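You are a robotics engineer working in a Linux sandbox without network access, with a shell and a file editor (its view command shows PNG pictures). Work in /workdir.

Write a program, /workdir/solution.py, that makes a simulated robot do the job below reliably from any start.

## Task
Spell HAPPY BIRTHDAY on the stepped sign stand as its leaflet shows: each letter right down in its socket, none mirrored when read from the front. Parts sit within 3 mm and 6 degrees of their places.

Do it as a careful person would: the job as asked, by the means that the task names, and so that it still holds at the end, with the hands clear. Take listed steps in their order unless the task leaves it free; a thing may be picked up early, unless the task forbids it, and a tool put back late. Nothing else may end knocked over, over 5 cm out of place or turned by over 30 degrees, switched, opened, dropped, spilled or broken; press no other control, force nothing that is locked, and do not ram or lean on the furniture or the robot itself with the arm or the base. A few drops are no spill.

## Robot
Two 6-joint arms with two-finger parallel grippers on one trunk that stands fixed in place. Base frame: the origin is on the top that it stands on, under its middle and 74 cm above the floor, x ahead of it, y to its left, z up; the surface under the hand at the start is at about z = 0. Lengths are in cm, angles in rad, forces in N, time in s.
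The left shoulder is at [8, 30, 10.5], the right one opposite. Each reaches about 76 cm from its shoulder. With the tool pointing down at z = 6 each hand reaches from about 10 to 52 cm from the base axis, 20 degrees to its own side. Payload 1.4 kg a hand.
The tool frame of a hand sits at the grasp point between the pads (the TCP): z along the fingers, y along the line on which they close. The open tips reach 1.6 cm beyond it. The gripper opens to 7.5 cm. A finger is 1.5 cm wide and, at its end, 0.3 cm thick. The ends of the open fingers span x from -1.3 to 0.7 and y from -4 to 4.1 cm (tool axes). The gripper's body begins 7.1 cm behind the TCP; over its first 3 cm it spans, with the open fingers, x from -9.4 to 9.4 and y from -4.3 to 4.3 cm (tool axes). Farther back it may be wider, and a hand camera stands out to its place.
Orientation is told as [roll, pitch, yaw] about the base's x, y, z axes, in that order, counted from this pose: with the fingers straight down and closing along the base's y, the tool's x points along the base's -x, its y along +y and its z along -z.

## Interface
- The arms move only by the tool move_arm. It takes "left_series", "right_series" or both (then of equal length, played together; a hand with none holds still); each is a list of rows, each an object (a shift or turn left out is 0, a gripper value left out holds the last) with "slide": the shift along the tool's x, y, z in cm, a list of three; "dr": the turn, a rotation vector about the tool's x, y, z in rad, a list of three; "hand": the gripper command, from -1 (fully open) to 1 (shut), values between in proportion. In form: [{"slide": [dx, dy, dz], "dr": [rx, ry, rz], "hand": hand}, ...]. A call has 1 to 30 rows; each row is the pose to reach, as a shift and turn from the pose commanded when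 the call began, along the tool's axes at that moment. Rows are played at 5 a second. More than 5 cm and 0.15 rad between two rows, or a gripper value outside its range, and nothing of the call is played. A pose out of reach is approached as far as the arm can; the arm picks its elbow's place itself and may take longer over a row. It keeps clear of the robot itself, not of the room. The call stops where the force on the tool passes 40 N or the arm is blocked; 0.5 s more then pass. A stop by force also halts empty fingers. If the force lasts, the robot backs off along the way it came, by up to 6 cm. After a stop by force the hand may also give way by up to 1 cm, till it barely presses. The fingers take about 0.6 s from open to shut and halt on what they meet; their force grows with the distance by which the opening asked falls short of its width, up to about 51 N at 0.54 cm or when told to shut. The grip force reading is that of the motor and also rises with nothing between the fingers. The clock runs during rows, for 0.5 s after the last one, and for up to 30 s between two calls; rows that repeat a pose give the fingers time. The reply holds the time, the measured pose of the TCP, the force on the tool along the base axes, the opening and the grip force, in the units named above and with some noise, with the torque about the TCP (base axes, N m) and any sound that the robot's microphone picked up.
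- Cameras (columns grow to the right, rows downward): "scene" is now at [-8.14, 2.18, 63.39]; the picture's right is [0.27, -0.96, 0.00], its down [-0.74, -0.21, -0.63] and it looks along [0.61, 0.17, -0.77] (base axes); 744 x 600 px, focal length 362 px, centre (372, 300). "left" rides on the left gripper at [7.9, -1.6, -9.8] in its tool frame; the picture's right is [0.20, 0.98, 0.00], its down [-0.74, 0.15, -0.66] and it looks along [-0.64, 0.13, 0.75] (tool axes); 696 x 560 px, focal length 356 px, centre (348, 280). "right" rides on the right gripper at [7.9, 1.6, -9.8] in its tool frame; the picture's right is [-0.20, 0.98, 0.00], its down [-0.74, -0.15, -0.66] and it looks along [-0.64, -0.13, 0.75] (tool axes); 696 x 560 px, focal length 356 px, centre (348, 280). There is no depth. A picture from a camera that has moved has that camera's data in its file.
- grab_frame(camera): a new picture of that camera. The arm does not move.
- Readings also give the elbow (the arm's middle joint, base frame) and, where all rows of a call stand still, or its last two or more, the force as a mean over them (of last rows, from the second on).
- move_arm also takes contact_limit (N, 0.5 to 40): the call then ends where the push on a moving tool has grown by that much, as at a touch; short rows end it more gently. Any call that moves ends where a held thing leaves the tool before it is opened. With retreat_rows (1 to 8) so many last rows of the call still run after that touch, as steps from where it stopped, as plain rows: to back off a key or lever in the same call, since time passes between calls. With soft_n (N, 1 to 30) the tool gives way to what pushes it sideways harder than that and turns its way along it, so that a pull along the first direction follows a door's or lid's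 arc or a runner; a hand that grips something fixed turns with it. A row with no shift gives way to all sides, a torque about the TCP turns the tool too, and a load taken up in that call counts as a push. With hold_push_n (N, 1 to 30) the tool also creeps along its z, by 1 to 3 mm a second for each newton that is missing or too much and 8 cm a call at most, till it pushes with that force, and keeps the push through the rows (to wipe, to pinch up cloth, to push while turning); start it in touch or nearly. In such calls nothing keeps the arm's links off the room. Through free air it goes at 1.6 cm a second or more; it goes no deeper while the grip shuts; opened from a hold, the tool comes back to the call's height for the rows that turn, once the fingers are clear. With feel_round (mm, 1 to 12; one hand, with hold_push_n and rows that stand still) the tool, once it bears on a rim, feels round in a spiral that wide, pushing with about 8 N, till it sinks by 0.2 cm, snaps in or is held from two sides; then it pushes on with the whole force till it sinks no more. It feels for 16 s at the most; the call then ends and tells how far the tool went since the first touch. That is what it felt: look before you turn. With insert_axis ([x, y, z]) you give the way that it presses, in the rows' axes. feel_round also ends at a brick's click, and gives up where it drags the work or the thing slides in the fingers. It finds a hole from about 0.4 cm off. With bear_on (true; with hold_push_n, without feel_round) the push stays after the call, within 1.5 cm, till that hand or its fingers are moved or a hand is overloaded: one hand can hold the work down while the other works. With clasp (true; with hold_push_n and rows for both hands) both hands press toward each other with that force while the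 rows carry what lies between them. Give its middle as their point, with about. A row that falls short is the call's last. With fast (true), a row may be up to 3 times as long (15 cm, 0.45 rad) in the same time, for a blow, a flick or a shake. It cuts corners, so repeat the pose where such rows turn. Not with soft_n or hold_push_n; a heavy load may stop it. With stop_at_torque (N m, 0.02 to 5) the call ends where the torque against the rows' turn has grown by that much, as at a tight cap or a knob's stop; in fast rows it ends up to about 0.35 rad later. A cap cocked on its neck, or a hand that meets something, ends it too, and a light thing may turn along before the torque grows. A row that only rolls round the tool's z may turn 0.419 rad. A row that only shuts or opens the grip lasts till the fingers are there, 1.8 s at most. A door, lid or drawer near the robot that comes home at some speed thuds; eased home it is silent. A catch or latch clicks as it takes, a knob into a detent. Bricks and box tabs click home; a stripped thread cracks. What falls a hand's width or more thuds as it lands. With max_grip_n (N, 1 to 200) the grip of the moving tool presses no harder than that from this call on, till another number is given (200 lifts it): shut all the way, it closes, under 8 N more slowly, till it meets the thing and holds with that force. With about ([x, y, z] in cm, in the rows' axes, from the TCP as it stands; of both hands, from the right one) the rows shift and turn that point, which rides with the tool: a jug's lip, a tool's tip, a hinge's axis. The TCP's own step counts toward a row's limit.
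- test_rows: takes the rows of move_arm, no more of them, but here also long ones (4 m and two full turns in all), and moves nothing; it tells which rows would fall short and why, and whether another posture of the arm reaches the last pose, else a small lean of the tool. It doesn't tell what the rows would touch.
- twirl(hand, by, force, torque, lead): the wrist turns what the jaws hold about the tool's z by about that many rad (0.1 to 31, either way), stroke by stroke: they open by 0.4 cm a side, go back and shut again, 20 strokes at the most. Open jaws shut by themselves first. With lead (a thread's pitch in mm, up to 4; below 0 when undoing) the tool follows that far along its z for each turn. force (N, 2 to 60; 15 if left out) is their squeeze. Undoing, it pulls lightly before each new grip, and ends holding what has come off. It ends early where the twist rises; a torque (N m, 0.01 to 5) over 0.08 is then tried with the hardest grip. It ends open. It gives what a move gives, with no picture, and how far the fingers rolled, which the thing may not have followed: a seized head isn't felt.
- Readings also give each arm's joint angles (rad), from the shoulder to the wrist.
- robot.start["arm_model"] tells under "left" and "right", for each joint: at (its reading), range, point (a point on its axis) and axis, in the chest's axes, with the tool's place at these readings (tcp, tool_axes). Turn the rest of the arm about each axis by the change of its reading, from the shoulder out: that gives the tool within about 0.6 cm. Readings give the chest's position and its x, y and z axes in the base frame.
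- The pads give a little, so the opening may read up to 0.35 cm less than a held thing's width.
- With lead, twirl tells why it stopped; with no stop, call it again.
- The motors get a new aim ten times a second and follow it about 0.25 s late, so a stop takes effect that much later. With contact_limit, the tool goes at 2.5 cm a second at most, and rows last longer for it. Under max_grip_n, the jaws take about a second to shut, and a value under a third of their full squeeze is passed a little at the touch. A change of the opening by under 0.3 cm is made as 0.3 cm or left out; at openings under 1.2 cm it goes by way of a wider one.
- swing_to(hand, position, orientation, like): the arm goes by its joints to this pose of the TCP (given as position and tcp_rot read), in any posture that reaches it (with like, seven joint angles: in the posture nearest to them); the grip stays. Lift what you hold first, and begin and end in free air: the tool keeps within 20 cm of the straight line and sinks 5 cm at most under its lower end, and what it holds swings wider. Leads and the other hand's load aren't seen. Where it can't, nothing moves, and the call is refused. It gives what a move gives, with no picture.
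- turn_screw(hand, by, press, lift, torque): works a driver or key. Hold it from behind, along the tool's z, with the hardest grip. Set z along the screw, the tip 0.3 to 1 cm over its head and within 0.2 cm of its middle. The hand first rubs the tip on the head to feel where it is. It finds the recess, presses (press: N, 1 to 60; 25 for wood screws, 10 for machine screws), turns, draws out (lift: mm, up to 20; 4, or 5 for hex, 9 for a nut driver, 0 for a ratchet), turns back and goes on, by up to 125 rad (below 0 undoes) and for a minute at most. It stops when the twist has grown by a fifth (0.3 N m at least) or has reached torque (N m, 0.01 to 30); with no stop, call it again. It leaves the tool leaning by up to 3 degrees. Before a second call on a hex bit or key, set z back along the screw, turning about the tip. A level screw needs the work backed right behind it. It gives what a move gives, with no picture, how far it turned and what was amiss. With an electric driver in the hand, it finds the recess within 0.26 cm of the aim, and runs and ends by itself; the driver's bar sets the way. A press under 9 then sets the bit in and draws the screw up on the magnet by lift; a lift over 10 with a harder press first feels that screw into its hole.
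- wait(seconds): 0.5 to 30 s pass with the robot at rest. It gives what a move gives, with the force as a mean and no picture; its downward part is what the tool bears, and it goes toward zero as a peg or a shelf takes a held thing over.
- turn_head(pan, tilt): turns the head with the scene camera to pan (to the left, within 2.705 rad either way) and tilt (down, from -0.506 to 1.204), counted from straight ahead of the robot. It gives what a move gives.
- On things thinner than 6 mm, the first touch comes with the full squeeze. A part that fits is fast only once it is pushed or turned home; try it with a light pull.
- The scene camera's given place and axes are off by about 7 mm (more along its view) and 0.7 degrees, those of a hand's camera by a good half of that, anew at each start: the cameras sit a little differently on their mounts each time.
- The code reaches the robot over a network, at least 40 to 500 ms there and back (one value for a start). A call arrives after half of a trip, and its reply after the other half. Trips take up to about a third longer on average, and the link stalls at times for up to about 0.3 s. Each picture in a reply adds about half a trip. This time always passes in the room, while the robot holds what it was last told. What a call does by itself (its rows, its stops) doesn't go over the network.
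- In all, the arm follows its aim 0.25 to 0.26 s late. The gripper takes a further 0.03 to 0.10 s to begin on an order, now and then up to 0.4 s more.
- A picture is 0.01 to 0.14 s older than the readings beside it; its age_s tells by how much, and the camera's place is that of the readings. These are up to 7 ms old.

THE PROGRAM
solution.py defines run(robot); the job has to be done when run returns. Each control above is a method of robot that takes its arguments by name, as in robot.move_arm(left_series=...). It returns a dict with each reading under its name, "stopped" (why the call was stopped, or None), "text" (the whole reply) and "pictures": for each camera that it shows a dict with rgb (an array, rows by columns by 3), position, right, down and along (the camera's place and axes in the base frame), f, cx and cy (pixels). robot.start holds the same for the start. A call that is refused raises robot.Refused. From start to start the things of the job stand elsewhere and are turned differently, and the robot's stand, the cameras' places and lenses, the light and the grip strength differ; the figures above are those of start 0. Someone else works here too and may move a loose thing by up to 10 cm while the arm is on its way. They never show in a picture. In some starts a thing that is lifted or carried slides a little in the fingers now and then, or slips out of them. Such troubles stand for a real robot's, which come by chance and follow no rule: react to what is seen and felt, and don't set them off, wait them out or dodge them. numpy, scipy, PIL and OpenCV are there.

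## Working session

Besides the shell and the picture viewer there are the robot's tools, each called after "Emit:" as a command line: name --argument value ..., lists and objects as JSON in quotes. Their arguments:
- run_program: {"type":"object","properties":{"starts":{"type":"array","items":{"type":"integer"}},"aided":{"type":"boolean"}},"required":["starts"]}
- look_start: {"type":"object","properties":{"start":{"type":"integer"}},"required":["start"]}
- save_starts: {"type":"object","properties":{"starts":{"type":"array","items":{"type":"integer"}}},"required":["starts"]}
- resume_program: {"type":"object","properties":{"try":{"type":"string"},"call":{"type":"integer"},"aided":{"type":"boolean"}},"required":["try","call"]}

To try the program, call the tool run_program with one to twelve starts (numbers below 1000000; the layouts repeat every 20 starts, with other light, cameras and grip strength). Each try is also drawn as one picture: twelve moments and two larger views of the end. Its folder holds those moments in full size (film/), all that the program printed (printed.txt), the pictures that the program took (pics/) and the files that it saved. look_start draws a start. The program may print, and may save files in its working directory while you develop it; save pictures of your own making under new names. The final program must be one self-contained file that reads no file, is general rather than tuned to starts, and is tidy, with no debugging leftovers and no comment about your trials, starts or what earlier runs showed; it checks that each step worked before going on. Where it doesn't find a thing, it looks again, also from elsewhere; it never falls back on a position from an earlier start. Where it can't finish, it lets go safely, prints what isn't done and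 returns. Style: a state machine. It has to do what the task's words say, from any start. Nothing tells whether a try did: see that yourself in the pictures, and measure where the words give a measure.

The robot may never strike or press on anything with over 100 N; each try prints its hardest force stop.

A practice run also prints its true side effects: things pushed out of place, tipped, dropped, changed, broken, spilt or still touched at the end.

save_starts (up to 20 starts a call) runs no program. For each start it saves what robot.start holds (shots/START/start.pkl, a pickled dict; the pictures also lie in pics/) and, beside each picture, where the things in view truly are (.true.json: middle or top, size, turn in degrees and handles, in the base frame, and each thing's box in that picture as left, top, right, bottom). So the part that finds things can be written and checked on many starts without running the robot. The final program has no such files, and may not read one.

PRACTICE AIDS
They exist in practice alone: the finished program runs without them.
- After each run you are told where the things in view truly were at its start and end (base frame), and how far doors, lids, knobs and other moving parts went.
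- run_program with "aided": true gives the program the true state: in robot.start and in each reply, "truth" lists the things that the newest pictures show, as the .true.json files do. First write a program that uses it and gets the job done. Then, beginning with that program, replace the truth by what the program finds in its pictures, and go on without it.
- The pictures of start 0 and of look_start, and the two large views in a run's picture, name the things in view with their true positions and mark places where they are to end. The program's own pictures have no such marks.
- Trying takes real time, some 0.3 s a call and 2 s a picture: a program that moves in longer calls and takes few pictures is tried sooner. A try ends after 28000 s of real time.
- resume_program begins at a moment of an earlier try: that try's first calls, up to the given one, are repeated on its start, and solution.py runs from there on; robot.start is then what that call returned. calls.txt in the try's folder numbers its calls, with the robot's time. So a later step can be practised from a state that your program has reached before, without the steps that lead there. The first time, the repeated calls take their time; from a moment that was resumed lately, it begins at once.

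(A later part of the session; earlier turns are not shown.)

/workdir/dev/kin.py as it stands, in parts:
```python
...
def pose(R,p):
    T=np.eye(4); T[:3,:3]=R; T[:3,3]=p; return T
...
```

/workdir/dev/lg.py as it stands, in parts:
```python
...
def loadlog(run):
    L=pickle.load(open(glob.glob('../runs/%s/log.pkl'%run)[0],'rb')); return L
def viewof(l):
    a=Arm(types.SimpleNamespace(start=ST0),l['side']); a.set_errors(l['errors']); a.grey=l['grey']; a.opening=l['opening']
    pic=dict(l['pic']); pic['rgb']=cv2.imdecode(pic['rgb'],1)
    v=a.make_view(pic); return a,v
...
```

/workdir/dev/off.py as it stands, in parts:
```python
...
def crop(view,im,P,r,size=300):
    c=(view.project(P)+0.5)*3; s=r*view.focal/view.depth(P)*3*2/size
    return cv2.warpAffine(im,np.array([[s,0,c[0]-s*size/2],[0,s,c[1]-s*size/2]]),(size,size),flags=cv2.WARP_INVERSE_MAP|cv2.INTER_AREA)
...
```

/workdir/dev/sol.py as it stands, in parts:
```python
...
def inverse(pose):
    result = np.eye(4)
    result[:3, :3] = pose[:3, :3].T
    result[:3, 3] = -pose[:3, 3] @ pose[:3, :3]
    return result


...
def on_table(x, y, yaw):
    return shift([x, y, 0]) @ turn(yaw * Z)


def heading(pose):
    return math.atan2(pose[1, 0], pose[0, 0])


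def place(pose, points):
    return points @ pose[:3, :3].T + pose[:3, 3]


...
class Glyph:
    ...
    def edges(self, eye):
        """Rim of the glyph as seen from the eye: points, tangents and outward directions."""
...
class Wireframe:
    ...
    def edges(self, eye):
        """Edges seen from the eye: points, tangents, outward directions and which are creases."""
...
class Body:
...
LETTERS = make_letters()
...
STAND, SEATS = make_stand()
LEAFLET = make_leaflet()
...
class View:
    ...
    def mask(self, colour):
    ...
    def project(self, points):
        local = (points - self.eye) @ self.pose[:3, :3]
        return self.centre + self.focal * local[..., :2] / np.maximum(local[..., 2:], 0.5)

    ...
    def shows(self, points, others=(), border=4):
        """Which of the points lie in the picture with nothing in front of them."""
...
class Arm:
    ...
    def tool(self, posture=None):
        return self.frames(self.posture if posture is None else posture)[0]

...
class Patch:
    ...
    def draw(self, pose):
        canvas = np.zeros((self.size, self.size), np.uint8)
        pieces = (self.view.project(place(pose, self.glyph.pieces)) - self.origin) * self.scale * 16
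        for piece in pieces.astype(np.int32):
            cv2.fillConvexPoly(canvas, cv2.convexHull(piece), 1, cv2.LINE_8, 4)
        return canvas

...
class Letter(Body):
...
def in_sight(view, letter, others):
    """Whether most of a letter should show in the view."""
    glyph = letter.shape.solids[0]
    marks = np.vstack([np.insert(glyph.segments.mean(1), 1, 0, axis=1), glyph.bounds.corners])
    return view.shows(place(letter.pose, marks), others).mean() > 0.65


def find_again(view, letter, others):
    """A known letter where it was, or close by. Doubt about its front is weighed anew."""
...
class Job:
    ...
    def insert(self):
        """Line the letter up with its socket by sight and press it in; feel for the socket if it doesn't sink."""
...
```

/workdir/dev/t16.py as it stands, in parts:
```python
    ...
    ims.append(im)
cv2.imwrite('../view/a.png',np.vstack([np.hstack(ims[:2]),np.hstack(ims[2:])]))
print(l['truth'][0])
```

Emit:
run_program --starts '[3,2,4,5]' --aided true

```text
start 3: the program ran to its end; ended at 1275 s after 541 calls; force stops 0; side effects: none; picture: runs/013_start3/film.png
truly, at the start (base frame, cm): birthday sign stand middle [38.9, 6.9, 3.4], turned -87.0 degrees; capital h sign letter middle [21.4, -14.6, 2.5], turned -94.0 degrees; capital a sign letter middle [17.1, 22.4, 2.5], turned 81.0 degrees; capital p sign letter middle [37.3, -20.6, 2.5], turned 174.0 degrees; capital p sign letter middle [41.8, 29.1, 2.5], turned -50.0 degrees; capital y sign letter middle [25.8, 20.0, 2.5], turned -14.0 degrees; capital b sign letter middle [36.8, -15.3, 2.5], turned -94.0 degrees; capital i sign letter middle [35.2, 30.8, 2.5], turned -179.0 degrees; capital r sign letter middle [27.0, 11.2,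 2.5], turned -45.0 degrees; capital t sign letter middle [26.1, -1.8, 2.5], turned -149.0 degrees; capital h sign letter middle [43.9, -24.4, 2.5], turned -45.0 degrees; capital d sign letter middle [19.5, 15.7, 2.5], turned 129.0 degrees; capital a sign letter middle [31.3, -16.9, 2.5], turned -81.0 degrees; capital y sign letter middle [35.1, 39.1, 2.5], turned 89.0 degrees; screen panel middle [42.0, -37.0, 2.0], turned -90.0 degrees; eraser bar middle [33.0, -37.0, 2.8], turned 0.0 degrees
truly, at the end (base frame, cm): birthday sign stand middle [38.9, 6.9, 3.4], turned -88.0 degrees; capital h sign letter middle [41.9, 15.1, 8.5], turned -87.0 degrees; capital a sign letter middle [42.0, 11.1, 8.5], turned 92.0 degrees; capital p sign letter middle [42.2, 7.1, 8.5], turned -88.0 degrees; capital p sign letter middle [42.4, 3.1, 8.5], turned -87.0 degrees; capital y sign letter middle [42.5, -0.9, 8.5], turned -88.0 degrees; capital b sign letter middle [35.8, 20.8, 3.9], turned -87.0 degrees; capital i sign letter middle [35.9, 16.8, 3.9], turned 92.0 degrees; capital r sign letter middle [36.1, 12.8, 3.9], turned -88.0 degrees; capital t sign letter middle [36.3, 8.8, 3.9], turned -88.0 degrees; capital h sign letter middle [36.5, 4.8, 3.9], turned 93.0 degrees; capital d sign letter middle [36.7, 0.8, 3.9], turned -88.0 degrees; capital a sign letter middle [36.8, -3.2, 3.9], turned -87.0 degrees; capital y sign letter middle [37.0, -7.1, 3.9], turned -88.0 degrees
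5] 0.811 [ 0.101  0.114 -0.071]
[493]   hold 0.812 [ 0.015 -0.002 -0.012 -0.002 -0.001  0.006] 0.82 [-0.081  0.215 -0.02 ]
[499]   push [-0.014  0.034  1.001  0.004  0.002 -0.002] [-0.04   0.101  0.597 -0.009 -0.005 -0.006]
[501] STOP move_arm stopped in row 5 (right hand): it sank and bears again, or is held from two sides; the commanded pose is now the measured one []
[501]   felt [ 0.171 -0.185 -0.084 -0.038  0.005 -0.027]
[505]   seat 11 A [0.77, 0.67, 0.77] [-0.069 -0.045  0.025 -0.003  0.019  0.003]
[505] errand 12 Y left 4 12 0.456 0.983
[516]   at 0.742 [-0.102 -0.069  0.029 -0.006  0.004 -0.003]
[523]   hold 0.711 [ 0.044  0.019  0.074 -0.01   0.004  0.004] 0.718 [-0.059  0.259  0.011]
[527]   hold 0.668 [ 0.009 -0.003  0.01  -0.001  0.001  0.004] 0.669 [ 0.014 -0.169 -0.019]
[529]   push [-0.031  0.019  1.132 -0.002 -0.     0.002] [ 0.164  0.051 -0.129  0.006 -0.011 -0.001]
[533]   seat 12 Y [0.76, 0.54, 0.76] [-0.045  0.024  0.023 -0.001  0.01   0.001]
[536]   seat 0 H [0.91, 0.54, 0.91] [ 0.011 -0.024  0.082 -0.003  0.     0.   ]
[536]   seat 1 A [0.87, 0.9, 0.87] [-0.008 -0.032  0.074 -0.005  0.003 -0.014]
[536]   seat 2 P [0.71, 0.31, 0.42] [-0.02   0.003  0.07  -0.004  0.004 -0.003]
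[536]   seat 5 B [0.02, 0.01, 0.03] [-0.003 -0.002 -0.11  -0.    -0.001  3.141]
[536]   seat 6 I [0.75, 0.7, 0.75] [ 0.036 -0.057  0.088 -0.026 -0.014 -0.005]
[536]   seat 7 R [0.9, 0.68, 0.6] [-0.006  0.003  0.102  0.012 -0.001 -0.009]
[536]   seat 8 T [0.78, 0.38, 0.78] [-0.002 -0.026  0.1   -0.02   0.003  0.   ]
[538]   seat 3 P [0.78, 0.35, 0.42] [-0.013  0.018  0.055  0.006  0.009  0.009]
[538]   seat 4 Y [0.88, 0.91, 0.88] [ 0.009 -0.009  0.066 -0.005 -0.002 -0.014]
[538]   seat 9 H [0.87, 0.5, 0.87] [ 0.016  0.014  0.122  0.01  -0.003 -0.008]
[538]   seat 10 D [0.87, 0.87, 0.44] [ 0.033  0.011  0.152  0.012 -0.007 -0.009]
[538]   seat 11 A [0.84, 0.83, 0.84] [-0.007 -0.029  0.1   -0.007  0.003  0.005]
[538]   seat 12 Y [0.65, 0.32, 0.65] [-0.03   0.015  0.073 -0.001 -0.001  0.   ]
[541] new B [37.576 21.473  2.528] True 0.957 76.885
[541] search [] 1 0
[541] halted in choose no way to bring the letter to its seat
[541] halted in choose no way to bring the letter to its seat
[541] halted in choose no way to bring the letter to its seat
[541] halted in choose no way to bring the letter to its seat
[541] halted in choose no way to bring the letter to its seat
[541] halted in choose no way to bring the letter to its seat
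not done
calls 541 pictures 108 cpu 67

start 2: the program ran to its end; ended at 821 s after 408 calls; force stops 0; side effects: none; picture: runs/013_start2/film.png
truly, at the start (base frame, cm): birthday sign stand middle [42.7, 17.5, 3.4], turned -98.0 degrees; capital h sign letter middle [28.8, -4.8, 2.5], turned -80.0 degrees; capital a sign letter middle [20.1, 41.2, 2.5], turned 63.0 degrees; capital p sign letter middle [46.3, -5.4, 2.5], turned -170.0 degrees; capital p sign letter middle [47.1, 39.1, 2.5], turned -142.0 degrees; capital y sign letter middle [26.0, 19.2, 2.5], turned 32.0 degrees; capital b sign letter middle [38.8, -3.9, 2.5], turned -85.0 degrees; capital i sign letter middle [29.4, 29.2, 2.5], turned 139.0 degrees; capital r sign letter middle [29.7, 14.5, 2.5], turned -7.0 degrees; capital t sign letter middle [29.3, 3.9, 2.5], turned -102.0 degrees; capital h sign letter middle [52.6, -16.5, 2.5], turned -63.0 degrees; capital d sign letter middle [39.6, 44.1, 2.5], turned 79.0 degrees; capital a sign letter middle [39.9, -10.0, 2.5], turned 143.0 degrees; capital y sign letter middle [38.8, 50.3, 2.5], turned 30.0 degrees; eraser bar middle [38.0, -27.0, 2.8], turned 0.0 degrees; parts rest middle [40.0, -27.0, 1.0], turned -90.0 degrees
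truly, at the end (base frame, cm): birthday sign stand middle [42.7, 17.5, 3.4], turned -98.0 degrees; capital h sign letter middle [47.1, 24.9, 8.5], turned 82.0 degrees; capital a sign letter middle [46.6, 21.0, 8.5], turned -99.0 degrees; capital p sign letter middle [45.4, 13.1, 8.5], turned -98.0 degrees; capital p sign letter middle [46.0, 17.0, 8.5], turned -98.0 degrees; capital y sign letter middle [26.0, 19.2, 2.5], turned 32.0 degrees; capital b sign letter middle [42.3, 31.7, 3.9], turned -99.0 degrees; capital i sign letter middle [41.7, 27.7, 3.9], turned -98.0 degrees; capital r sign letter middle [41.1, 23.8, 3.9], turned -98.0 degrees; capital t sign letter middle [40.6, 19.8, 3.9], turned 82.0 degrees; capital h sign letter middle [40.0, 15.9, 3.9], turned 82.0 degrees; capital d sign letter middle [39.4, 11.7, 4.2], turned -97.0 degrees; capital a sign letter middle [39.9, -10.0, 2.5], turned 143.0 degrees; capital y sign letter middle [44.9, 9.1, 8.5], turned -98.0 degrees
5]   at 0.819 [-0.022 -0.149 -0.011 -0.006  0.001  0.01 ]
[299]   hold 0.835 [ 0.036  0.086  0.032 -0.001 -0.    -0.007] 0.874 [ 0.309 -0.357 -0.023]
[303]   hold 0.781 [-0.007  0.009  0.026 -0.001 -0.    -0.006] 0.806 [ 0.059 -0.207  0.017]
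[309]   push [ 0.015 -0.025  1.086 -0.001 -0.003  0.002] [-0.073  0.014 -0.115  0.003 -0.003  0.003]
[313]   seat 7 R [0.66, 0.66, 0.58] [-0.011  0.125  0.232  0.026 -0.004 -0.009]
[313] errand 8 T left 10 8 0.72 0.948
[321]   at 0.861 [-0.052 -0.028 -0.081  0.002 -0.     0.006]
[326]   hold 0.809 [-0.002 -0.039  0.062 -0.008 -0.003 -0.005] 0.801 [-0.024  0.098 -0.001]
[329]   hold 0.76 [-0.009  0.002  0.023  0.    -0.001  0.002] 0.763 [-0.013  0.029 -0.001]
[335]   push [-0.001  0.167  1.187  0.001 -0.003  0.001] [-0.006 -0.088 -0.046 -0.001 -0.002 -0.   ]
[339]   seat 8 T [0.92, 0.8, 0.92] [ 0.076  0.026  0.072 -0.002 -0.021 -0.001]
[339] errand 9 H right 13 9 2.506 0.889
[350]   at 0.888 [ 0.031  0.042 -0.286 -0.012  0.003 -0.025]
[357]   hold 0.737 [-0.003  0.077  0.029  0.026 -0.008  0.024] 0.798 [-0.256  0.594 -0.011]
[361]   hold 0.771 [-0.002 -0.006  0.008  0.003 -0.007  0.008] 0.796 [-0.025  0.106 -0.054]
[365]   push [-0.042  0.001  1.13   0.002 -0.001 -0.002] [-0.319  0.099  0.231  0.015  0.016 -0.002]
[367]   felt [-0.522  0.068 -0.374  0.034  0.045  0.002]
[371]   seat 9 H [0.85, 0.56, 0.85] [ 0.018  0.08   0.026 -0.003 -0.003 -0.031]
[371] errand 10 D left 16 10 0.941 0.498
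[386]   at 0.804 [-0.029 -0.303 -0.038  0.001  0.001  0.015]
[391]   hold 0.7 [ 0.061  0.13   0.013 -0.012  0.005 -0.013] 0.826 [ 0.583 -0.857 -0.015]
[394]   hold 0.714 [ 0.001 -0.001  0.009 -0.005  0.    -0.006] 0.714 [-0.115  0.101  0.018]
[400]   push [-0.039 -0.07   1.045 -0.001  0.001  0.   ] [ 0.021  0.005 -0.108  0.008 -0.003  0.001]
[404]   seat 10 D [0.56, 0.73, 0.68] [ 0.009  0.026  1.039  0.016  0.008 -0.   ]
[406]   seat 10 D [0.31, 0.38, 0.37] [ 0.049 -0.001  0.647 -0.001  0.001  0.001]
[408] new D [40.967 11.975  2.524] True 0.819 79.908
[408] search [] 3 0
[408] halted in choose no way to bring the letter to its seat
[408] halted in choose no way to bring the letter to its seat
[408] halted in choose no way to bring the letter to its seat
[408] halted in choose no way to bring the letter to its seat
[408] halted in choose no way to bring the letter to its seat
[408] halted in choose no way to bring the letter to its seat
[408] halted in choose no way to bring the letter to its seat
not done
calls 408 pictures 80 cpu 49

start 4: the program ran to its end; ended at 800 s after 350 calls; force stops 0; side effects: none; picture: runs/013_start4/film.png
truly, at the start (base frame, cm): birthday sign stand middle [35.7, 12.4, 3.4], turned -86.0 degrees; capital h sign letter middle [14.3, -0.2, 2.5], turned -85.0 degrees; capital a sign letter middle [17.0, 33.1, 2.5], turned 101.0 degrees; capital p sign letter middle [40.4, -7.9, 2.5], turned 171.0 degrees; capital p sign letter middle [44.0, 37.3, 2.5], turned -79.0 degrees; capital y sign letter middle [12.8, 11.2, 2.5], turned 47.0 degrees; capital b sign letter middle [32.9, -12.9, 2.5], turned -116.0 degrees; capital i sign letter middle [29.2, 32.7, 2.5], turned 109.0 degrees; capital r sign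 letter middle [25.5, 21.6, 2.5], turned -4.0 degrees; capital t sign letter middle [24.8, 2.5, 2.5], turned -137.0 degrees; capital h sign letter middle [18.7, -7.3, 2.5], turned -45.0 degrees; capital d sign letter middle [16.4, 23.8, 2.5], turned 78.0 degrees; capital a sign letter middle [11.6, -13.6, 2.5], turned -158.0 degrees; capital y sign letter middle [33.0, 41.1, 2.5], turned -79.0 degrees; screen panel middle [37.0, -32.0, 2.0], turned -90.0 degrees; parts rest middle [30.0, -32.0, 1.0], turned -90.0 degrees
truly, at the end (base frame, cm): birthday sign stand middle [35.7, 12.4, 3.4], turned -86.0 degrees; capital h sign letter middle [14.3, -0.2, 2.5], turned -85.0 degrees; capital a sign letter middle [17.0, 33.1, 2.5], turned 101.0 degrees; capital p sign letter middle [39.0, 12.7, 8.5], turned -86.0 degrees; capital p sign letter middle [39.6, 8.7, 8.7], turned -86.0 degrees; capital y sign letter middle [12.8, 11.2, 2.5], turned 47.0 degrees; capital b sign letter middle [32.9, -12.9, 2.5], turned -116.0 degrees; capital i sign letter middle [29.2, 32.7, 2.5], turned 109.0 degrees; capital r sign letter middle [25.5, 21.6, 2.5], turned -4.0 degrees; capital t sign letter middle [24.8, 2.5, 2.5], turned -137.0 degrees; capital h sign letter middle [38.4, 20.7, 8.5], turned 94.0 degrees; capital d sign letter middle [16.4, 23.8, 2.5], turned 78.0 degrees; capital a sign letter middle [38.7, 16.6, 8.5], turned -86.0 degrees; capital y sign letter middle [33.0, 41.1, 2.5], turned -79.0 degrees; yellow two-by-two brick middle [7.6, 60.8, 1.2], turned -87.0 degrees; red two-by-two brick middle [7.5, 67.4, 1.2], turned -88.0 degrees
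.038  0.007 -0.002  0.002] 0.801 [-0.081  0.085 -0.114]
[153]   push [ 0.293 -0.304  1.786 -0.028 -0.03  -0.002] [ 0.249 -0.222  0.699 -0.024 -0.029 -0.001]
[155]   felt [ 0.646 -0.602  0.623 -0.151 -0.234  0.059]
[156]   hold 0.783 [ 0.017 -0.003 -0.016 -0.005  0.002  0.003] 0.786 [ 0.034 -0.039  0.015]
[156]   seen [ 0.91  -0.592  1.072 -0.155 -0.241  0.063]
[160]   hold 0.733 [-0.033 -0.027  0.041  0.031 -0.005  0.014] 0.724 [-0.025  0.029 -0.006]
[163]   hold 0.825 [-0.019 -0.018  0.023  0.014 -0.005  0.016] 0.848 [-0.03   0.037 -0.04 ]
[169]   push [-0.087 -0.017  1.015 -0.     0.003  0.   ] [-0.1   -0.033 -0.019 -0.008 -0.01   0.002]
[173]   seat 1 A [0.8, 0.57, 0.8] [-0.045  0.019  0.069 -0.004  0.005  0.011]
[173] errand 2 P right 12 2 0.373 0.596
[181]   at 0.579 [ 0.037 -0.016  0.059  0.004  0.     0.002]
[186]   hold 0.655 [-0.008  0.094  0.067  0.012 -0.002 -0.007] 0.725 [-0.228  0.508  0.016]
[192]   hold 0.706 [-0.045 -0.012  0.097 -0.005 -0.005  0.005] 0.757 [-0.179  0.376  0.016]
[198]   push [-0.067  0.003  1.024 -0.003  0.    -0.001] [-0.069  0.085 -0.138  0.01   0.012 -0.001]
[202]   seat 2 P [0.93, 0.89, 0.45] [ 0.017 -0.008  0.112 -0.006 -0.002  0.013]
[202] errand 3 P left 4 3 0.64 0.328
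[213]   at 0.801 [-0.144 -0.163  0.034  0.039  0.005  0.116]
[218]   hold 0.675 [-0.025 -0.032  0.026 -0.001  0.001 -0.007] 0.67 [-0.061  0.074  0.011]
[221]   hold 0.627 [-0.025  0.002  0.016 -0.004  0.     0.006] 0.718 [-0.273 -0.47   0.004]
[227]   push [-0.04  -0.079  1.271  0.002 -0.002 -0.   ] [ 0.153  0.114  0.461  0.021 -0.011  0.004]
[229]   felt [0.188 0.167 0.26  0.03  0.008 0.039]
[230]   hold 0.64 [-0.009  0.021  0.031 -0.005  0.001  0.004] 0.813 [-0.073 -0.806  0.198]
[230]   seen [ 1.103  0.208 -0.204  0.013 -0.189  0.039]
[234]   seat 3 P [0.24, 0.21, 0.22] [-0.     0.002 -0.04  -0.006  0.     0.   ]
[238]   seat 3 P [0.57, 0.72, 0.32] [ 0.006 -0.033  0.565 -0.014 -0.016  0.011]
[238] errand 3 P left 4 3 0.456 0.3
[240] pick: not shown
[338] search ['P'] 9 37
[350] new P [ 6.061 62.049  0.863] False 0.782 25.099
[350] search [] 10 3
[350] halted in choose no way to bring the letter to its seat
[350] halted in choose no way to bring the letter to its seat
[350] halted in choose no way to bring the letter to its seat
[350] halted in choose no way to bring the letter to its seat
[350] halted in choose no way to bring the letter to its seat
[350] halted in choose no way to bring the letter to its seat
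not done
calls 350 pictures 91 cpu 66

start 5: the program ran to its end; ended at 684 s after 390 calls; force stops 0; side effects: signa is still touched; picture: runs/013_start5/film.png
truly, at the start (base frame, cm): birthday sign stand middle [35.3, 16.1, 3.4], turned -88.0 degrees; capital h sign letter middle [25.1, 6.5, 2.5], turned -81.0 degrees; capital p sign letter middle [42.9, -4.2, 2.5], turned -152.0 degrees; capital p sign letter middle [43.5, 37.3, 2.5], turned -69.0 degrees; capital y sign letter middle [24.3, 28.4, 2.5], turned 116.0 degrees; capital b sign letter middle [36.0, -4.0, 2.5], turned -4.0 degrees; capital i sign letter middle [32.9, 36.5, 2.5], turned 121.0 degrees; capital r sign letter middle [23.9, 16.9, 2.5], turned -48.0 degrees; capital t sign letter middle [19.3, 8.0, 2.5], turned -95.0 degrees; capital h sign letter middle [23.0, -2.8, 2.5], turned 179.0 degrees; capital d sign letter middle [23.1, 35.2, 2.5], turned 134.0 degrees; capital a sign letter middle [24.2, -11.5, 2.5], turned 145.0 degrees; capital y sign letter middle [36.6, 47.3, 2.5], turned -48.0 degrees; screen panel middle [42.0, -27.0, 2.0], turned -90.0 degrees; eraser bar middle [33.0, -27.0, 2.8], turned 0.0 degrees; parts rest middle [35.0, -27.0, 1.0], turned -90.0 degrees
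truly, at the end (base frame, cm): birthday sign stand middle [35.3, 16.1, 3.4], turned -88.0 degrees; capital h sign letter middle [38.3, 24.2, 8.5], turned -88.0 degrees; capital a sign letter middle [21.6, 36.9, 8.9], turned 58.0 degrees; capital p sign letter middle [38.7, 12.2, 8.5], turned -88.0 degrees; capital p sign letter middle [38.6, 16.3, 8.5], turned -88.0 degrees; capital y sign letter middle [38.9, 8.2, 8.5], turned 92.0 degrees; capital b sign letter middle [32.4, 30.0, 3.9], turned -89.0 degrees; capital i sign letter middle [32.5, 26.1, 3.9], turned 92.0 degrees; capital r sign letter middle [32.6, 22.1, 3.9], turned -89.0 degrees; capital t sign letter middle [32.7, 18.0, 3.9], turned -87.0 degrees; capital h sign letter middle [32.9, 14.0, 3.9], turned 92.0 degrees; capital d sign letter middle [33.0, 10.1, 3.9], turned -88.0 degrees; capital a sign letter middle [38.5, 20.3, 8.5], turned 91.0 degrees; capital y sign letter middle [36.6, 47.3, 2.5], turned -48.0 degrees; red two-by-two brick middle [6.1, 62.6, 1.2], turned -90.0 degrees; yellow two-by-two brick middle [12.6, 65.8, 1.2], turned -87.0 degrees
 R [0.54, 0.51, 0.46] [-0.011  0.056  0.061  0.007  0.003 -0.022]
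[291]   seat 7 R [0.93, 0.93, 0.66] [-0.026 -0.033  0.134  0.003 -0.001 -0.014]
[291] errand 8 T left 10 8 1.121 0.855
[299]   at 0.697 [-0.16   0.083 -0.035  0.003  0.005 -0.003]
[304]   hold 0.709 [-0.    -0.123  0.077 -0.011 -0.001  0.005] 0.648 [-0.033  0.16  -0.01 ]
[308]   hold 0.58 [ 0.002 -0.005  0.001 -0.001  0.002  0.007] 0.592 [ 0.053 -0.072  0.   ]
[314]   push [-0.045 -0.063  1.301 -0.002  0.001  0.003] [ 0.006 -0.081  0.46  -0.006  0.     0.009]
[316] STOP move_arm stopped in row 5 (left hand): it sank and bears again, or is held from two sides; the commanded pose is now the measured one []
[316]   felt [ 0.053  0.01  -0.059 -0.01  -0.004  0.015]
[320]   seat 8 T [0.58, 0.54, 0.58] [-0.011 -0.001  0.106  0.     0.001  0.007]
[320] errand 9 H left 23 9 0.941 0.975
[329]   at 0.749 [-0.071 -0.198 -0.013 -0.01  -0.002  0.023]
[334]   hold 0.764 [ 0.019  0.097  0.013 -0.002 -0.001  0.002] 0.795 [ 0.221 -0.322 -0.006]
[338]   hold 0.828 [-0.05   0.043  0.128 -0.007 -0.004 -0.023] 0.818 [-0.164  0.23   0.004]
[344]   push [-0.012  0.024  1.096  0.001  0.003  0.002] [-0.025 -0.016 -0.076 -0.004  0.005  0.   ]
[348]   seat 9 H [0.84, 0.76, 0.84] [-0.01  -0.008  0.089  0.003  0.004  0.001]
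[348] errand 10 D left 16 10 0.941 0.402
[357]   at 0.788 [ 0.066 -0.147  0.074 -0.009  0.001  0.048]
[362]   hold 0.794 [-0.009  0.033 -0.027 -0.    -0.    -0.01 ] 0.825 [ 0.149 -0.323  0.002]
[366]   hold 0.705 [-0.078  0.04  -0.073 -0.008 -0.002 -0.016] 0.695 [-0.298  0.073  0.235]
[372]   push [ 0.017 -0.006  1.223  0.003 -0.    -0.001] [-0.075  0.013 -0.197  0.011  0.     0.005]
[376]   seat 10 D [0.9, 0.71, 0.62] [ 0.003  0.02   0.055 -0.003 -0.002 -0.003]
[376] errand 11 A left 29 None 6.63 0.991
[385]   at 0.954 [-0.06  -0.06   0.154  0.002  0.001 -0.004]
[390]   hold 0.902 [ 0.013  0.043  0.046  0.005 -0.006  0.007] 0.913 [ 0.039  0.02  -0.015]
[390] divert False
[390] halted in divert no spot for the letter
[390] divert False
[390] halted in divert no spot for the letter
[390] divert False
[390] halted in divert no spot for the letter
[390] divert False
[390] halted in divert no spot for the letter
[390] divert False
[390] halted in divert no spot for the letter
[390] divert False
[390] halted in divert no spot for the letter
[390] divert False
[390] halted in divert no spot for the letter
[390] divert False
[390] halted in divert no spot for the letter
not done
calls 390 pictures 79 cpu 54
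```

```bash
cd /workdir/dev; for s in 2 4 5 3; do echo == $s; grep -v -E "^\[[0-9]+\]   (seat|at|push|felt)|STOP move_arm stopped in row 5|halted" ../runs/013_start$s/printed.txt | grep -E "new|gone|pick|search|calib|STOP" | cut -c1-130 | head -24; done
cat > t17.py <<'E'
from lg import *
def truth_of(l,kind,near):
    T=[t for t in l['truth'] if t['name']=='capital %s sign letter'%kind.lower()]
    return min(T,key=lambda t:np.linalg.norm(np.array(t['centre'])-near),default=None)
if __name__=='__main__':
  for run in sys.argv[1:]:
    L=loadlog(run); print(run)
    for l in L:
        if l['state']=='pick' and l['errand']:
            a,v=viewof(l); kind,side,h0,target,seat,pose=l['errand']; t=truth_of(l,kind,pose[:3,3])
            if t is None: continue
            ref=inverse(a.tool())@np.append(t['centre'],1); out=[]
        elif l['hold'] is not None:
            a,v=viewof(l); t=truth_of(l,kind,a.tool()[:3,3])
            if t is None: print(l['n'],kind,'no truth'); continue
            now=inverse(a.tool())@np.append(t['centre'],1)
            d=(now-ref)[:3]
            if np.linalg.norm(d)>0.45 or t['tilt']>6: print(l['n'],l['state'],kind,d.round(2),t['tilt'])
E
python t17.py 013_start2 013_start3 013_start4 013_start5
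```

```text
== 2
[45] calibration 16 16 1.215
[46] new Y [38.89  50.352  2.537] True 0.996 37.672
[46] new I [29.388 29.359  2.568] True 0.962 24.512
[46] new D [39.691 44.161  2.512] True 0.873 33.652
[46] new Y [25.964 19.451  2.57 ] True 0.945 29.099
[46] new R [29.686 14.737  2.576] True 0.935 32.776
[46] new H [28.649 -4.62   2.505] True 0.982 47.71
[46] new A [39.762 -9.831  2.526] True 0.923 53.252
[46] new P [46.188 -5.305  2.514] True 0.962 51.664
[46] new P [47.091 39.274  2.517] True 0.891 36.151
[46] new B [38.676 -3.65   2.527] True 0.925 48.205
[46] new T [29.139  4.132  2.528] True 0.948 41.236
[46] new A [20.116 41.512  2.559] True 0.99 42.48
[46] new H [ 52.684 -16.868   2.534] True 0.889 62.795
[46] search [] 13 0
[408] new D [40.967 11.975  2.524] True 0.819 79.908
[408] search [] 3 0
== 4
[45] calibration 16 16 0.91
[46] new Y [31.63  41.399  2.519] True 0.998 34.858
[46] new I [27.852 32.992  2.509] True 0.958 28.797
[46] new R [24.1   21.781  2.584] True 0.888 24.156
[46] new A [15.532 33.307  2.512] True 0.992 40.125
[46] new P [42.644 37.848  2.51 ] True 0.993 47.379
[46] new D [14.744 25.1    2.325] False 0.967 34.267
[46] new H [17.536 -7.094  2.465] True 0.953 49.924
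[46] new H [13.019 -0.03   2.458] True 0.982 47.264
[46] new A [ 10.518 -13.454   2.498] True 0.964 57.383
[46] new B [ 31.789 -12.589   2.518] True 0.965 50.749
[46] new T [23.541  2.722  2.522] True 0.919 41.264
[46] gone T [23.563  2.637  2.519] 0.076 33.082
[46] new P [39.366 -7.869  2.516] True 0.908 47.208
[46] gone B [ 31.759 -12.702   2.521] 0.269 43.994
[46] new T [23.476  2.642  2.489] True 0.936 30.227
[46] new B [ 31.734 -13.272   2.495] True 0.969 46.876
[46] new Y [11.478 11.302  2.537] True 0.972 39.684
[46] gone Y [31.63  41.399  2.519] 0.0 62.256
[46] new Y [31.306 42.118  2.494] True 0.893 49.154
[46] new D [14.754 24.245  2.579] True 0.954 38.911
[46] search [] 13 0
[240] pick: not shown
[338] search ['P'] 9 37
== 5
[45] calibration 16 16 1.605
[46] new Y [22.434 28.058  2.58 ] True 0.971 23.618
[46] new I [31.108 36.313  2.484] True 0.957 29.745
[46] new D [21.283 34.857  2.566] True 0.925 26.394
[46] new H [23.059  6.204  2.533] True 0.968 31.4
[46] new R [21.882 16.635  2.566] True 0.98 29.927
[46] new T [17.252  7.67   2.53 ] True 0.891 34.1
[46] new A [12.32  39.559  2.502] True 0.997 32.607
[46] new P [41.995 37.354  2.508] True 0.956 39.401
[46] gone H [23.101  6.253  2.484] 0.216 32.146
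[46] new P [41.174 -4.49   2.524] True 0.936 45.491
[46] new B [35.765 -6.849  1.433] False 0.834 45.712
[46] new H [23.142  6.178  2.526] True 0.97 28.956
[46] new H [21.098 -3.107  2.516] True 0.975 35.963
[46] new B [34.064 -4.391  2.498] True 0.938 37.162
[46] new A [ 22.363 -11.621   2.492] True 0.939 53.01
[46] gone B [35.765 -6.849  1.433] 0.1 23.955
[46] gone A [12.32  39.559  2.502] 0.234 54.848
[46] new Y [34.58  48.329  2.464] True 0.976 57.981
[46] gone T [17.244  8.07   2.656] 0.35 35.321
[46] new A [12.233 39.633  2.467] True 0.991 62.345
[47] new T [17.429  7.647  2.524] True 0.855 67.096
[47] search [] 13 0
== 3
[20] STOP move_arm None [('left hand out of reach, approached as far as the arm can', "row 17 (row 17: the arm can't take that pos
[46] calibration 15 15 0.897
[47] new H [ 44.615 -24.897   2.534] True 0.861 59.718
[47] new A [ 31.998 -17.199   2.533] True 0.974 50.068
[47] new P [42.589 29.069  2.574] True 0.987 24.193
[47] new B [ 37.495 -15.659   2.532] True 0.937 49.528
[47] new P [ 38.146 -20.586   2.562] True 0.859 39.661
[47] new Y [26.572 20.247  2.538] True 0.987 25.491
[47] new Y [35.775 39.41   2.503] True 0.983 39.095
[47] new I [35.95  31.166  2.467] True 0.954 33.655
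[47] gone P [42.589 29.069  2.574] 0.347 26.914
[47] new R [27.742 11.388  2.51 ] True 0.904 27.28
[47] new T [26.837 -1.629  2.502] True 0.967 35.489
[47] new D [20.126 15.796  2.519] True 0.995 27.459
[47] new H [ 22.241 -14.471   2.499] True 0.912 54.584
[47] new P [42.563 29.301  2.538] True 0.896 29.787
[47] gone T [26.89  -1.631  2.491] 0.302 35.909
[47] new T [26.756 -1.7    2.507] True 0.854 39.502
[47] new A [17.703 22.707  2.559] True 0.999 43.017
[47] search [] 13 0
[541] new B [37.576 21.473  2.528] True 0.957 76.885
[541] search [] 1 0
013_start2
60 carry H [ 0.43 -0.31 -0.19] 6
64 insert H [ 0.36 -0.33 -0.27] 0
116 carry P [0.01 0.26 0.02] 13
200 carry Y [ 0.01  0.4  -0.1 ] 7
256 carry I [ 0.64 -0.08 -0.23] 1
260 insert I [ 0.61 -0.13 -0.21] 1
273 carry I [ 0.61 -0.15 -0.2 ] 1
277 insert I [ 0.63 -0.17 -0.16] 0
326 carry T [ 0.34 -0.39 -0.23] 0
329 insert T [ 0.33 -0.33 -0.24] 0
357 carry H [ 0.25 -0.05 -0.38] 7
361 insert H [ 0.27 -0.17 -0.46] 2
394 insert D [-0.45  0.15 -0.06] 1
013_start3
129 insert P [-0.48  0.17 -0.11] 7
133 carry P [-0.42  0.24  0.01] 5
136 insert P [-0.45  0.1   0.06] 1
143 insert P [-0.46  0.04 -0.1 ] 2
150 carry P [-0.17  1.52 -0.01] 1
153 set_down P [-0.09  1.53 -0.05] 1
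171 carry P [-0.31  0.74  0.3 ] 7
175 insert P [-0.29  0.72  0.29] 0
205 carry P [-0.24 -1.28 -0.03] 7
209 insert P [-0.23 -1.35  0.07] 0
236 carry Y [-0.72 -0.08  0.19] 6
240 insert Y [-0.71 -0.07  0.36] 0
303 carry I [-0.69 -0.25  0.08] 0
306 insert I [-0.87 -0.26 -0.03] 1
311 insert I [-0.75 -0.29 -0.12] 5
315 carry I [-0.9  -0.22  0.05] 1
318 insert I [-0.82 -0.29 -0.01] 1
343 carry R [-0.7  -0.06 -0.22] 1
347 insert R [-0.69 -0.02 -0.14] 1
376 carry T [-0.64  0.54  0.19] 6
379 insert T [-0.52  0.54  0.3 ] 0
400 carry H [-0.25  1.22  0.05] 0
403 insert H [-0.31  1.24  0.03] 0
432 carry D [ 0.39  0.63 -0.01] 0
436 set_down D [ 0.34  0.63 -0.03] 1
456 carry D [-0.88  0.7   0.29] 0
459 insert D [-0.82  0.69  0.15] 0
523 carry Y [-0.37 -1.39 -0.05] 0
527 insert Y [-0.31 -1.37  0.03] 1
013_start4
60 carry H [-2.13  0.99  0.25] 1
64 set_down H [-2.05  0.97  0.22] 1
82 carry H [ 0.88  1.03 -0.26] 1
85 insert H [ 0.93  1.   -0.25] 0
93 insert H [ 1.11  1.07 -0.26] 6
97 carry H [ 0.87  0.99 -0.32] 0
100 insert H [ 0.84  0.95 -0.27] 0
144 carry A [ 1.58 -0.89 -1.  ] 7
147 insert A [ 1.55 -0.88 -0.96] 1
156 insert A [ 1.   -0.92 -1.09] 16
160 carry A [ 1.73 -0.73 -0.97] 6
163 insert A [ 1.43 -0.94 -1.04] 0
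186 carry P [ 1.5  -1.53 -0.78] 7
192 insert P [ 1.54 -1.5  -0.7 ] 1
218 carry P [ 0.35  0.08 -0.33] 0
230 insert P [ 0.38  0.13 -0.48] 3
013_start5
84 carry A [ 1.61  0.62 -0.39] 1
87 insert A [ 1.59  0.61 -0.34] 0
110 carry P [ 0.82  0.13 -0.22] 0
113 insert P [ 0.83  0.21 -0.19] 0
139 carry P [ 1.83 -1.21 -0.78] 6
143 insert P [ 1.75 -1.08 -0.85] 1
171 carry Y [ 0.92  0.06 -0.24] 1
176 insert Y [ 0.85  0.02 -0.19] 1
202 carry B [ 2.2   1.32 -0.43] 0
206 insert B [ 2.28  1.33 -0.44] 1
233 carry I [-1.19 -0.27  0.01] 0
237 insert I [-1.2  -0.33 -0.02] 0
262 carry R [ 1.36  0.28 -0.08] 0
265 insert R [1.4  0.3  0.01] 0
271 insert R [ 1.5   0.31 -0.08] 1
273 carry R [1.56 0.33 0.03] 1
276 carry R [1.32 0.24 0.02] 0
279 insert R [ 1.39  0.32 -0.01] 0
304 carry T [-0.43  0.16 -0.1 ] 0
334 carry H [ 2.12  1.51 -0.28] 0
338 insert H [ 2.11  1.52 -0.22] 0
362 carry D [-0.86  3.47 -0.07] 0
366 insert D [-0.9   3.52 -0.12] 0
```

```bash
cd /workdir/dev; cat > t17.py <<'E'
from lg import *
def align(L):
    """true -> my frame, from the letters as estimated at the first pick"""
    l=[l for l in L if l['state']=='pick'][0]; T={}
    for m in L:
        if m['n']>l['n']: break
        for t in m['truth'] or []: T[(t['name'],tuple(t['centre']))]=t
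    A=[];B=[]
    for k,p in l['loose']:
        c=[t['centre'] for t in T.values() if t['name']=='capital %s sign letter'%k.lower()]
        c=min(c,key=lambda c:np.linalg.norm(np.array(c[:2])-p[:2,3]),default=None)
        if c and np.linalg.norm(np.array(c[:2])-p[:2,3])<3: A.append(c[:2]); B.append(p[:2,3])
    for t in T.values():
        if t['name']=='birthday sign stand': A+=[t['centre'][:2]]*5; B+=[l['stand'][:2,3]]*5
    A,B=np.array(A),np.array(B)
    r=least_squares(lambda x:(place(on_table(*x),np.insert(A,2,0,1))[:,:2]-B).ravel(),[0,0,0],loss='soft_l1',f_scale=0.1)
    return on_table(*r.x)
def truth_of(l,kind,near,W):
    T=[dict(t,c=place(W,np.array(t['centre']))) for t in l['truth'] if t['name']=='capital %s sign letter'%kind.lower()]
    return min(T,key=lambda t:np.linalg.norm(t['c']-near),default=None)
if __name__=='__main__':
  for run in sys.argv[1:]:
    L=loadlog(run); W=align(L); print(run,W[:2,3],heading(W))
    for l in L:
        if l['state']=='pick' and l['errand']:
            a,v=viewof(l); kind,side,h0,target,seat,pose=l['errand']; t=truth_of(l,kind,pose[:3,3],W)
            if t is None: continue
            ref=place(inverse(a.tool()),t['c']); out=[]
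        elif l['hold'] is not None:
            a,v=viewof(l); t=truth_of(l,kind,a.tool()[:3,3],W)
            if t is None: print(l['n'],kind,'no truth'); continue
            now=place(inverse(a.tool()),t['c'])
            d=(now-ref)[:3]; est=place(inverse(l['hold']),np.array([0,0,2.526]))-now
            if np.linalg.norm(d[::2])>0.3 or np.linalg.norm(est[::2])>0.3: print(l['n'],l['state'],kind,'slid',d.round(2),'est before',est.round(2),t['tilt'])
E
python t17.py 013_start2 013_start3 013_start4 013_start5
```

```text
013_start2 [0.02  0.076] 0.002212729511077182
145 carry P slid [-0.02 -0.25 -0.19] est before [-0.18  0.01  0.3 ] 0
256 carry I slid [ 0.35 -0.09 -0.18] est before [-0.53  0.1   0.33] 1
260 insert I slid [ 0.32 -0.14 -0.16] est before [-0.5   0.14  0.29] 1
269 insert I slid [-0.   -0.14 -0.19] est before [-0.17  0.14  0.3 ] 5
273 carry I slid [ 0.33 -0.16 -0.15] est before [-0.46  0.15  0.2 ] 1
277 insert I slid [ 0.35 -0.18 -0.11] est before [-0.33  0.15  0.14] 0
326 carry T slid [ 0.04 -0.32 -0.18] est before [-0.26  0.1   0.19] 0
357 carry H slid [ 0.01 -0.15 -0.19] est before [-0.27  0.08  0.39] 7
361 insert H slid [ 0.02 -0.27 -0.28] est before [-0.28  0.15  0.46] 2
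394 insert D slid [-0.14  0.01 -0.06] est before [-0.5   0.04  0.89] 1
013_start3 [0.74  0.145] 0.001540018868861309
116 carry P slid [ 0.14  0.2  -0.15] est before [-0.21 -0.03  0.22] 6
143 insert P slid [ 0.02  0.1  -0.27] est before [-0.15  0.15  0.26] 2
171 carry P slid [ 0.18 -0.28  0.04] est before [-0.58  0.13  0.2 ] 7
175 insert P slid [ 0.15 -0.31 -0.02] est before [-0.49  0.04  0.25] 0
205 carry P slid [ 0.06  0.16 -0.07] est before [-0.33 -0.01  0.22] 7
209 insert P slid [ 0.05  0.1  -0.01] est before [-0.3   0.04  0.18] 0
271 insert B slid [-0.28 -0.16 -0.13] est before [-0.01  0.17  0.25] 3
303 carry I slid [0.19 0.3  0.09] est before [-0.42 -0.14  0.03] 0
311 insert I slid [ 0.13  0.26 -0.06] est before [-0.34  0.12  0.23] 5
459 insert D slid [-0.23 -0.14 -0.05] est before [-0.22 -0.12  0.25] 0
013_start4 [-1.298  0.058] 0.008110085093502271
93 insert H slid [ 0.38 -0.13 -0.3 ] est before [-0.31 -0.02  0.08] 6
144 carry A slid [ 0.2   0.02 -0.08] est before [-0.3  -0.25  0.03] 7
156 insert A slid [-0.46 -0.03 -0.13] est before [ 0.47 -0.19 -0.01] 16
160 carry A slid [ 0.38  0.19 -0.02] est before [-0.38 -0.41 -0.1 ] 6
186 carry P slid [-0.07 -0.32 -0.02] est before [-0.25 -0.03  0.23] 7
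218 carry P slid [-0.03  0.19 -0.2 ] est before [-0.28  0.12  0.29] 0
230 insert P slid [ 0.04  0.25 -0.4 ] est before [-0.3   0.08  0.45] 3
013_start5 [-1.91  -0.235] -0.00019795206856666446
139 carry P slid [ 0.27  0.01 -0.13] est before [-0.27 -0.19  0.16] 6
143 insert P slid [ 0.3   0.16 -0.1 ] est before [-0.26 -0.19  0.  ] 1
233 carry I slid [-0.25 -0.11 -0.16] est before [-0.33  0.22  0.29] 0
237 insert I slid [-0.25 -0.17 -0.17] est before [-0.34  0.2   0.23] 0
334 carry H slid [-0.   -0.14 -0.3 ] est before [-0.    0.12  0.18] 0
```

```bash
cd /workdir/dev; cat > t18.py <<'E'
from t17 import *
def fixtures(l):
    B=[Body(STAND,l['stand']),Body(LEAFLET,l['leaflet'])]+[Letter(LETTERS[k],p,k) for k,p in l['loose']]
    return B
def tile(l,v,pose,kind,k=3,roi=(260,120,440,380)):
    im=cv2.imdecode(l['pic']['rgb'],1)[:,:,::-1]; x0,y0,x1,y1=roi
    c=cv2.resize(im[y0:y1,x0:x1],None,fx=k,fy=k,interpolation=cv2.INTER_CUBIC)
    m=cv2.resize(v.mask(kind)[y0:y1,x0:x1],None,fx=k,fy=k,interpolation=cv2.INTER_NEAREST)
    cv2.drawContours(c,cv2.findContours(m,cv2.RETR_LIST,cv2.CHAIN_APPROX_NONE)[0],-1,(255,255,0),1)
    b=Body(LETTERS[kind],pose)
    for col,rim in b.shape.rims.items():
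        P=place(pose,rim.edges(place(inverse(pose),v.eye))[0]); P=P[v.shows(P,[b])]
        for q in v.project(P): cv2.circle(c,tuple((((q+0.5)-[x0,y0])*k*16-8).astype(int)),20,(0,255,0),-1,cv2.LINE_AA,4)
    return c
if __name__=='__main__':
  T=[]
  for run,n in (('013_start2',391),('013_start4',230),('013_start2',357)):
    L=loadlog(run); l=[l for l in L if l['n']==n][0]; a,v=viewof(l); kind=l['errand'][0]
    T.append(tile(l,v,a.tool()@inverse(l['hold']),kind,k=3,roi=(270,130,430,380)))
  cv2.imwrite('../view/a.png',np.hstack(T))
E
python t18.py
```

```text
(no output)
```

View /workdir/view/a.png

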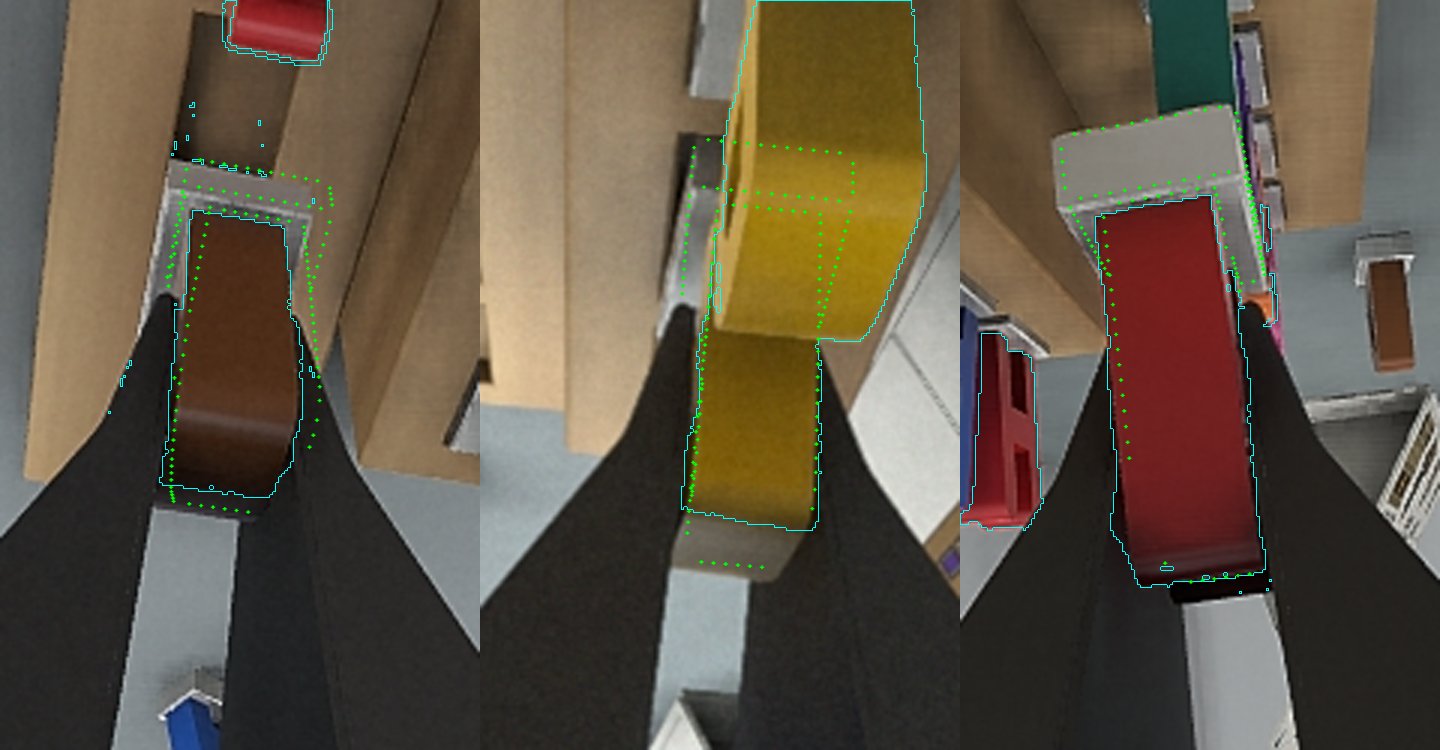

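```bash
cd /workdir/dev; sed -n 143,158p ../runs/013_start4/calls.txt | cut -c1-260; cat > t19.py <<'E'
from t18 import *
L=loadlog('013_start4')
ims=[]
st=[l for l in L if l['state']=='pick'][0]
for l in L[:16]:
    l['errors']=[m for m in L[16:] if m['side']==l['side']][0]['errors']; l['grey']=[m for m in L[16:] if m['side']==l['side']][0]['grey']
    a,v=viewof(l)
    for k,p in st['loose']:
        b=Letter(LETTERS[k],p,k); oth=[o for o in fixtures(st) if o.pose is not p]
        if in_sight(v,b,oth):
            g=find_again(v,b,oth)
            if g.quality<0.6: print(l['n'],k,round(g.quality,2),round(g.range)); ims.append(crop(v,draw(v,[b],oth),b.middle,7,240))
L=loadlog('013_start3'); l=[l for l in L if l['n']==536][0]
ims=ims[:10]; ims+=[np.zeros_like(ims[0])]*(-len(ims)%5)
top=np.vstack([np.hstack(ims[i:i+5]) for i in range(0,len(ims),5)])
im=cv2.imdecode(l['pic']['rgb'],1)[:,:,::-1]
cv2.imwrite('../view/a.png',np.vstack([top,np.pad(im,((0,0),(0,1200-696),(0,0)))]))
E
python t19.py
```

```text
143 310.9 s move_arm
144 311.1 s grab_frame
145 314.0 s move_arm
146 315.2 s move_arm
147 315.3 s grab_frame
148 316.9 s move_arm
149 317.9 s move_arm
150 318.9 s move_arm
151 319.9 s move_arm
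152 320.9 s move_arm
153 324.0 s move_arm
154 325.0 s move_arm
155 344.0 s move_arm
156 344.2 s grab_frame
157 346.8 s move_arm
158 347.6 s swing_toTraceback (most recent call last):
  File "/workdir/dev/t19.py", line 14, in <module>
    ims=ims[:10]; ims+=[np.zeros_like(ims[0])]*(-len(ims)%5)
                                      ~~~^^^
IndexError: list index out of range
```

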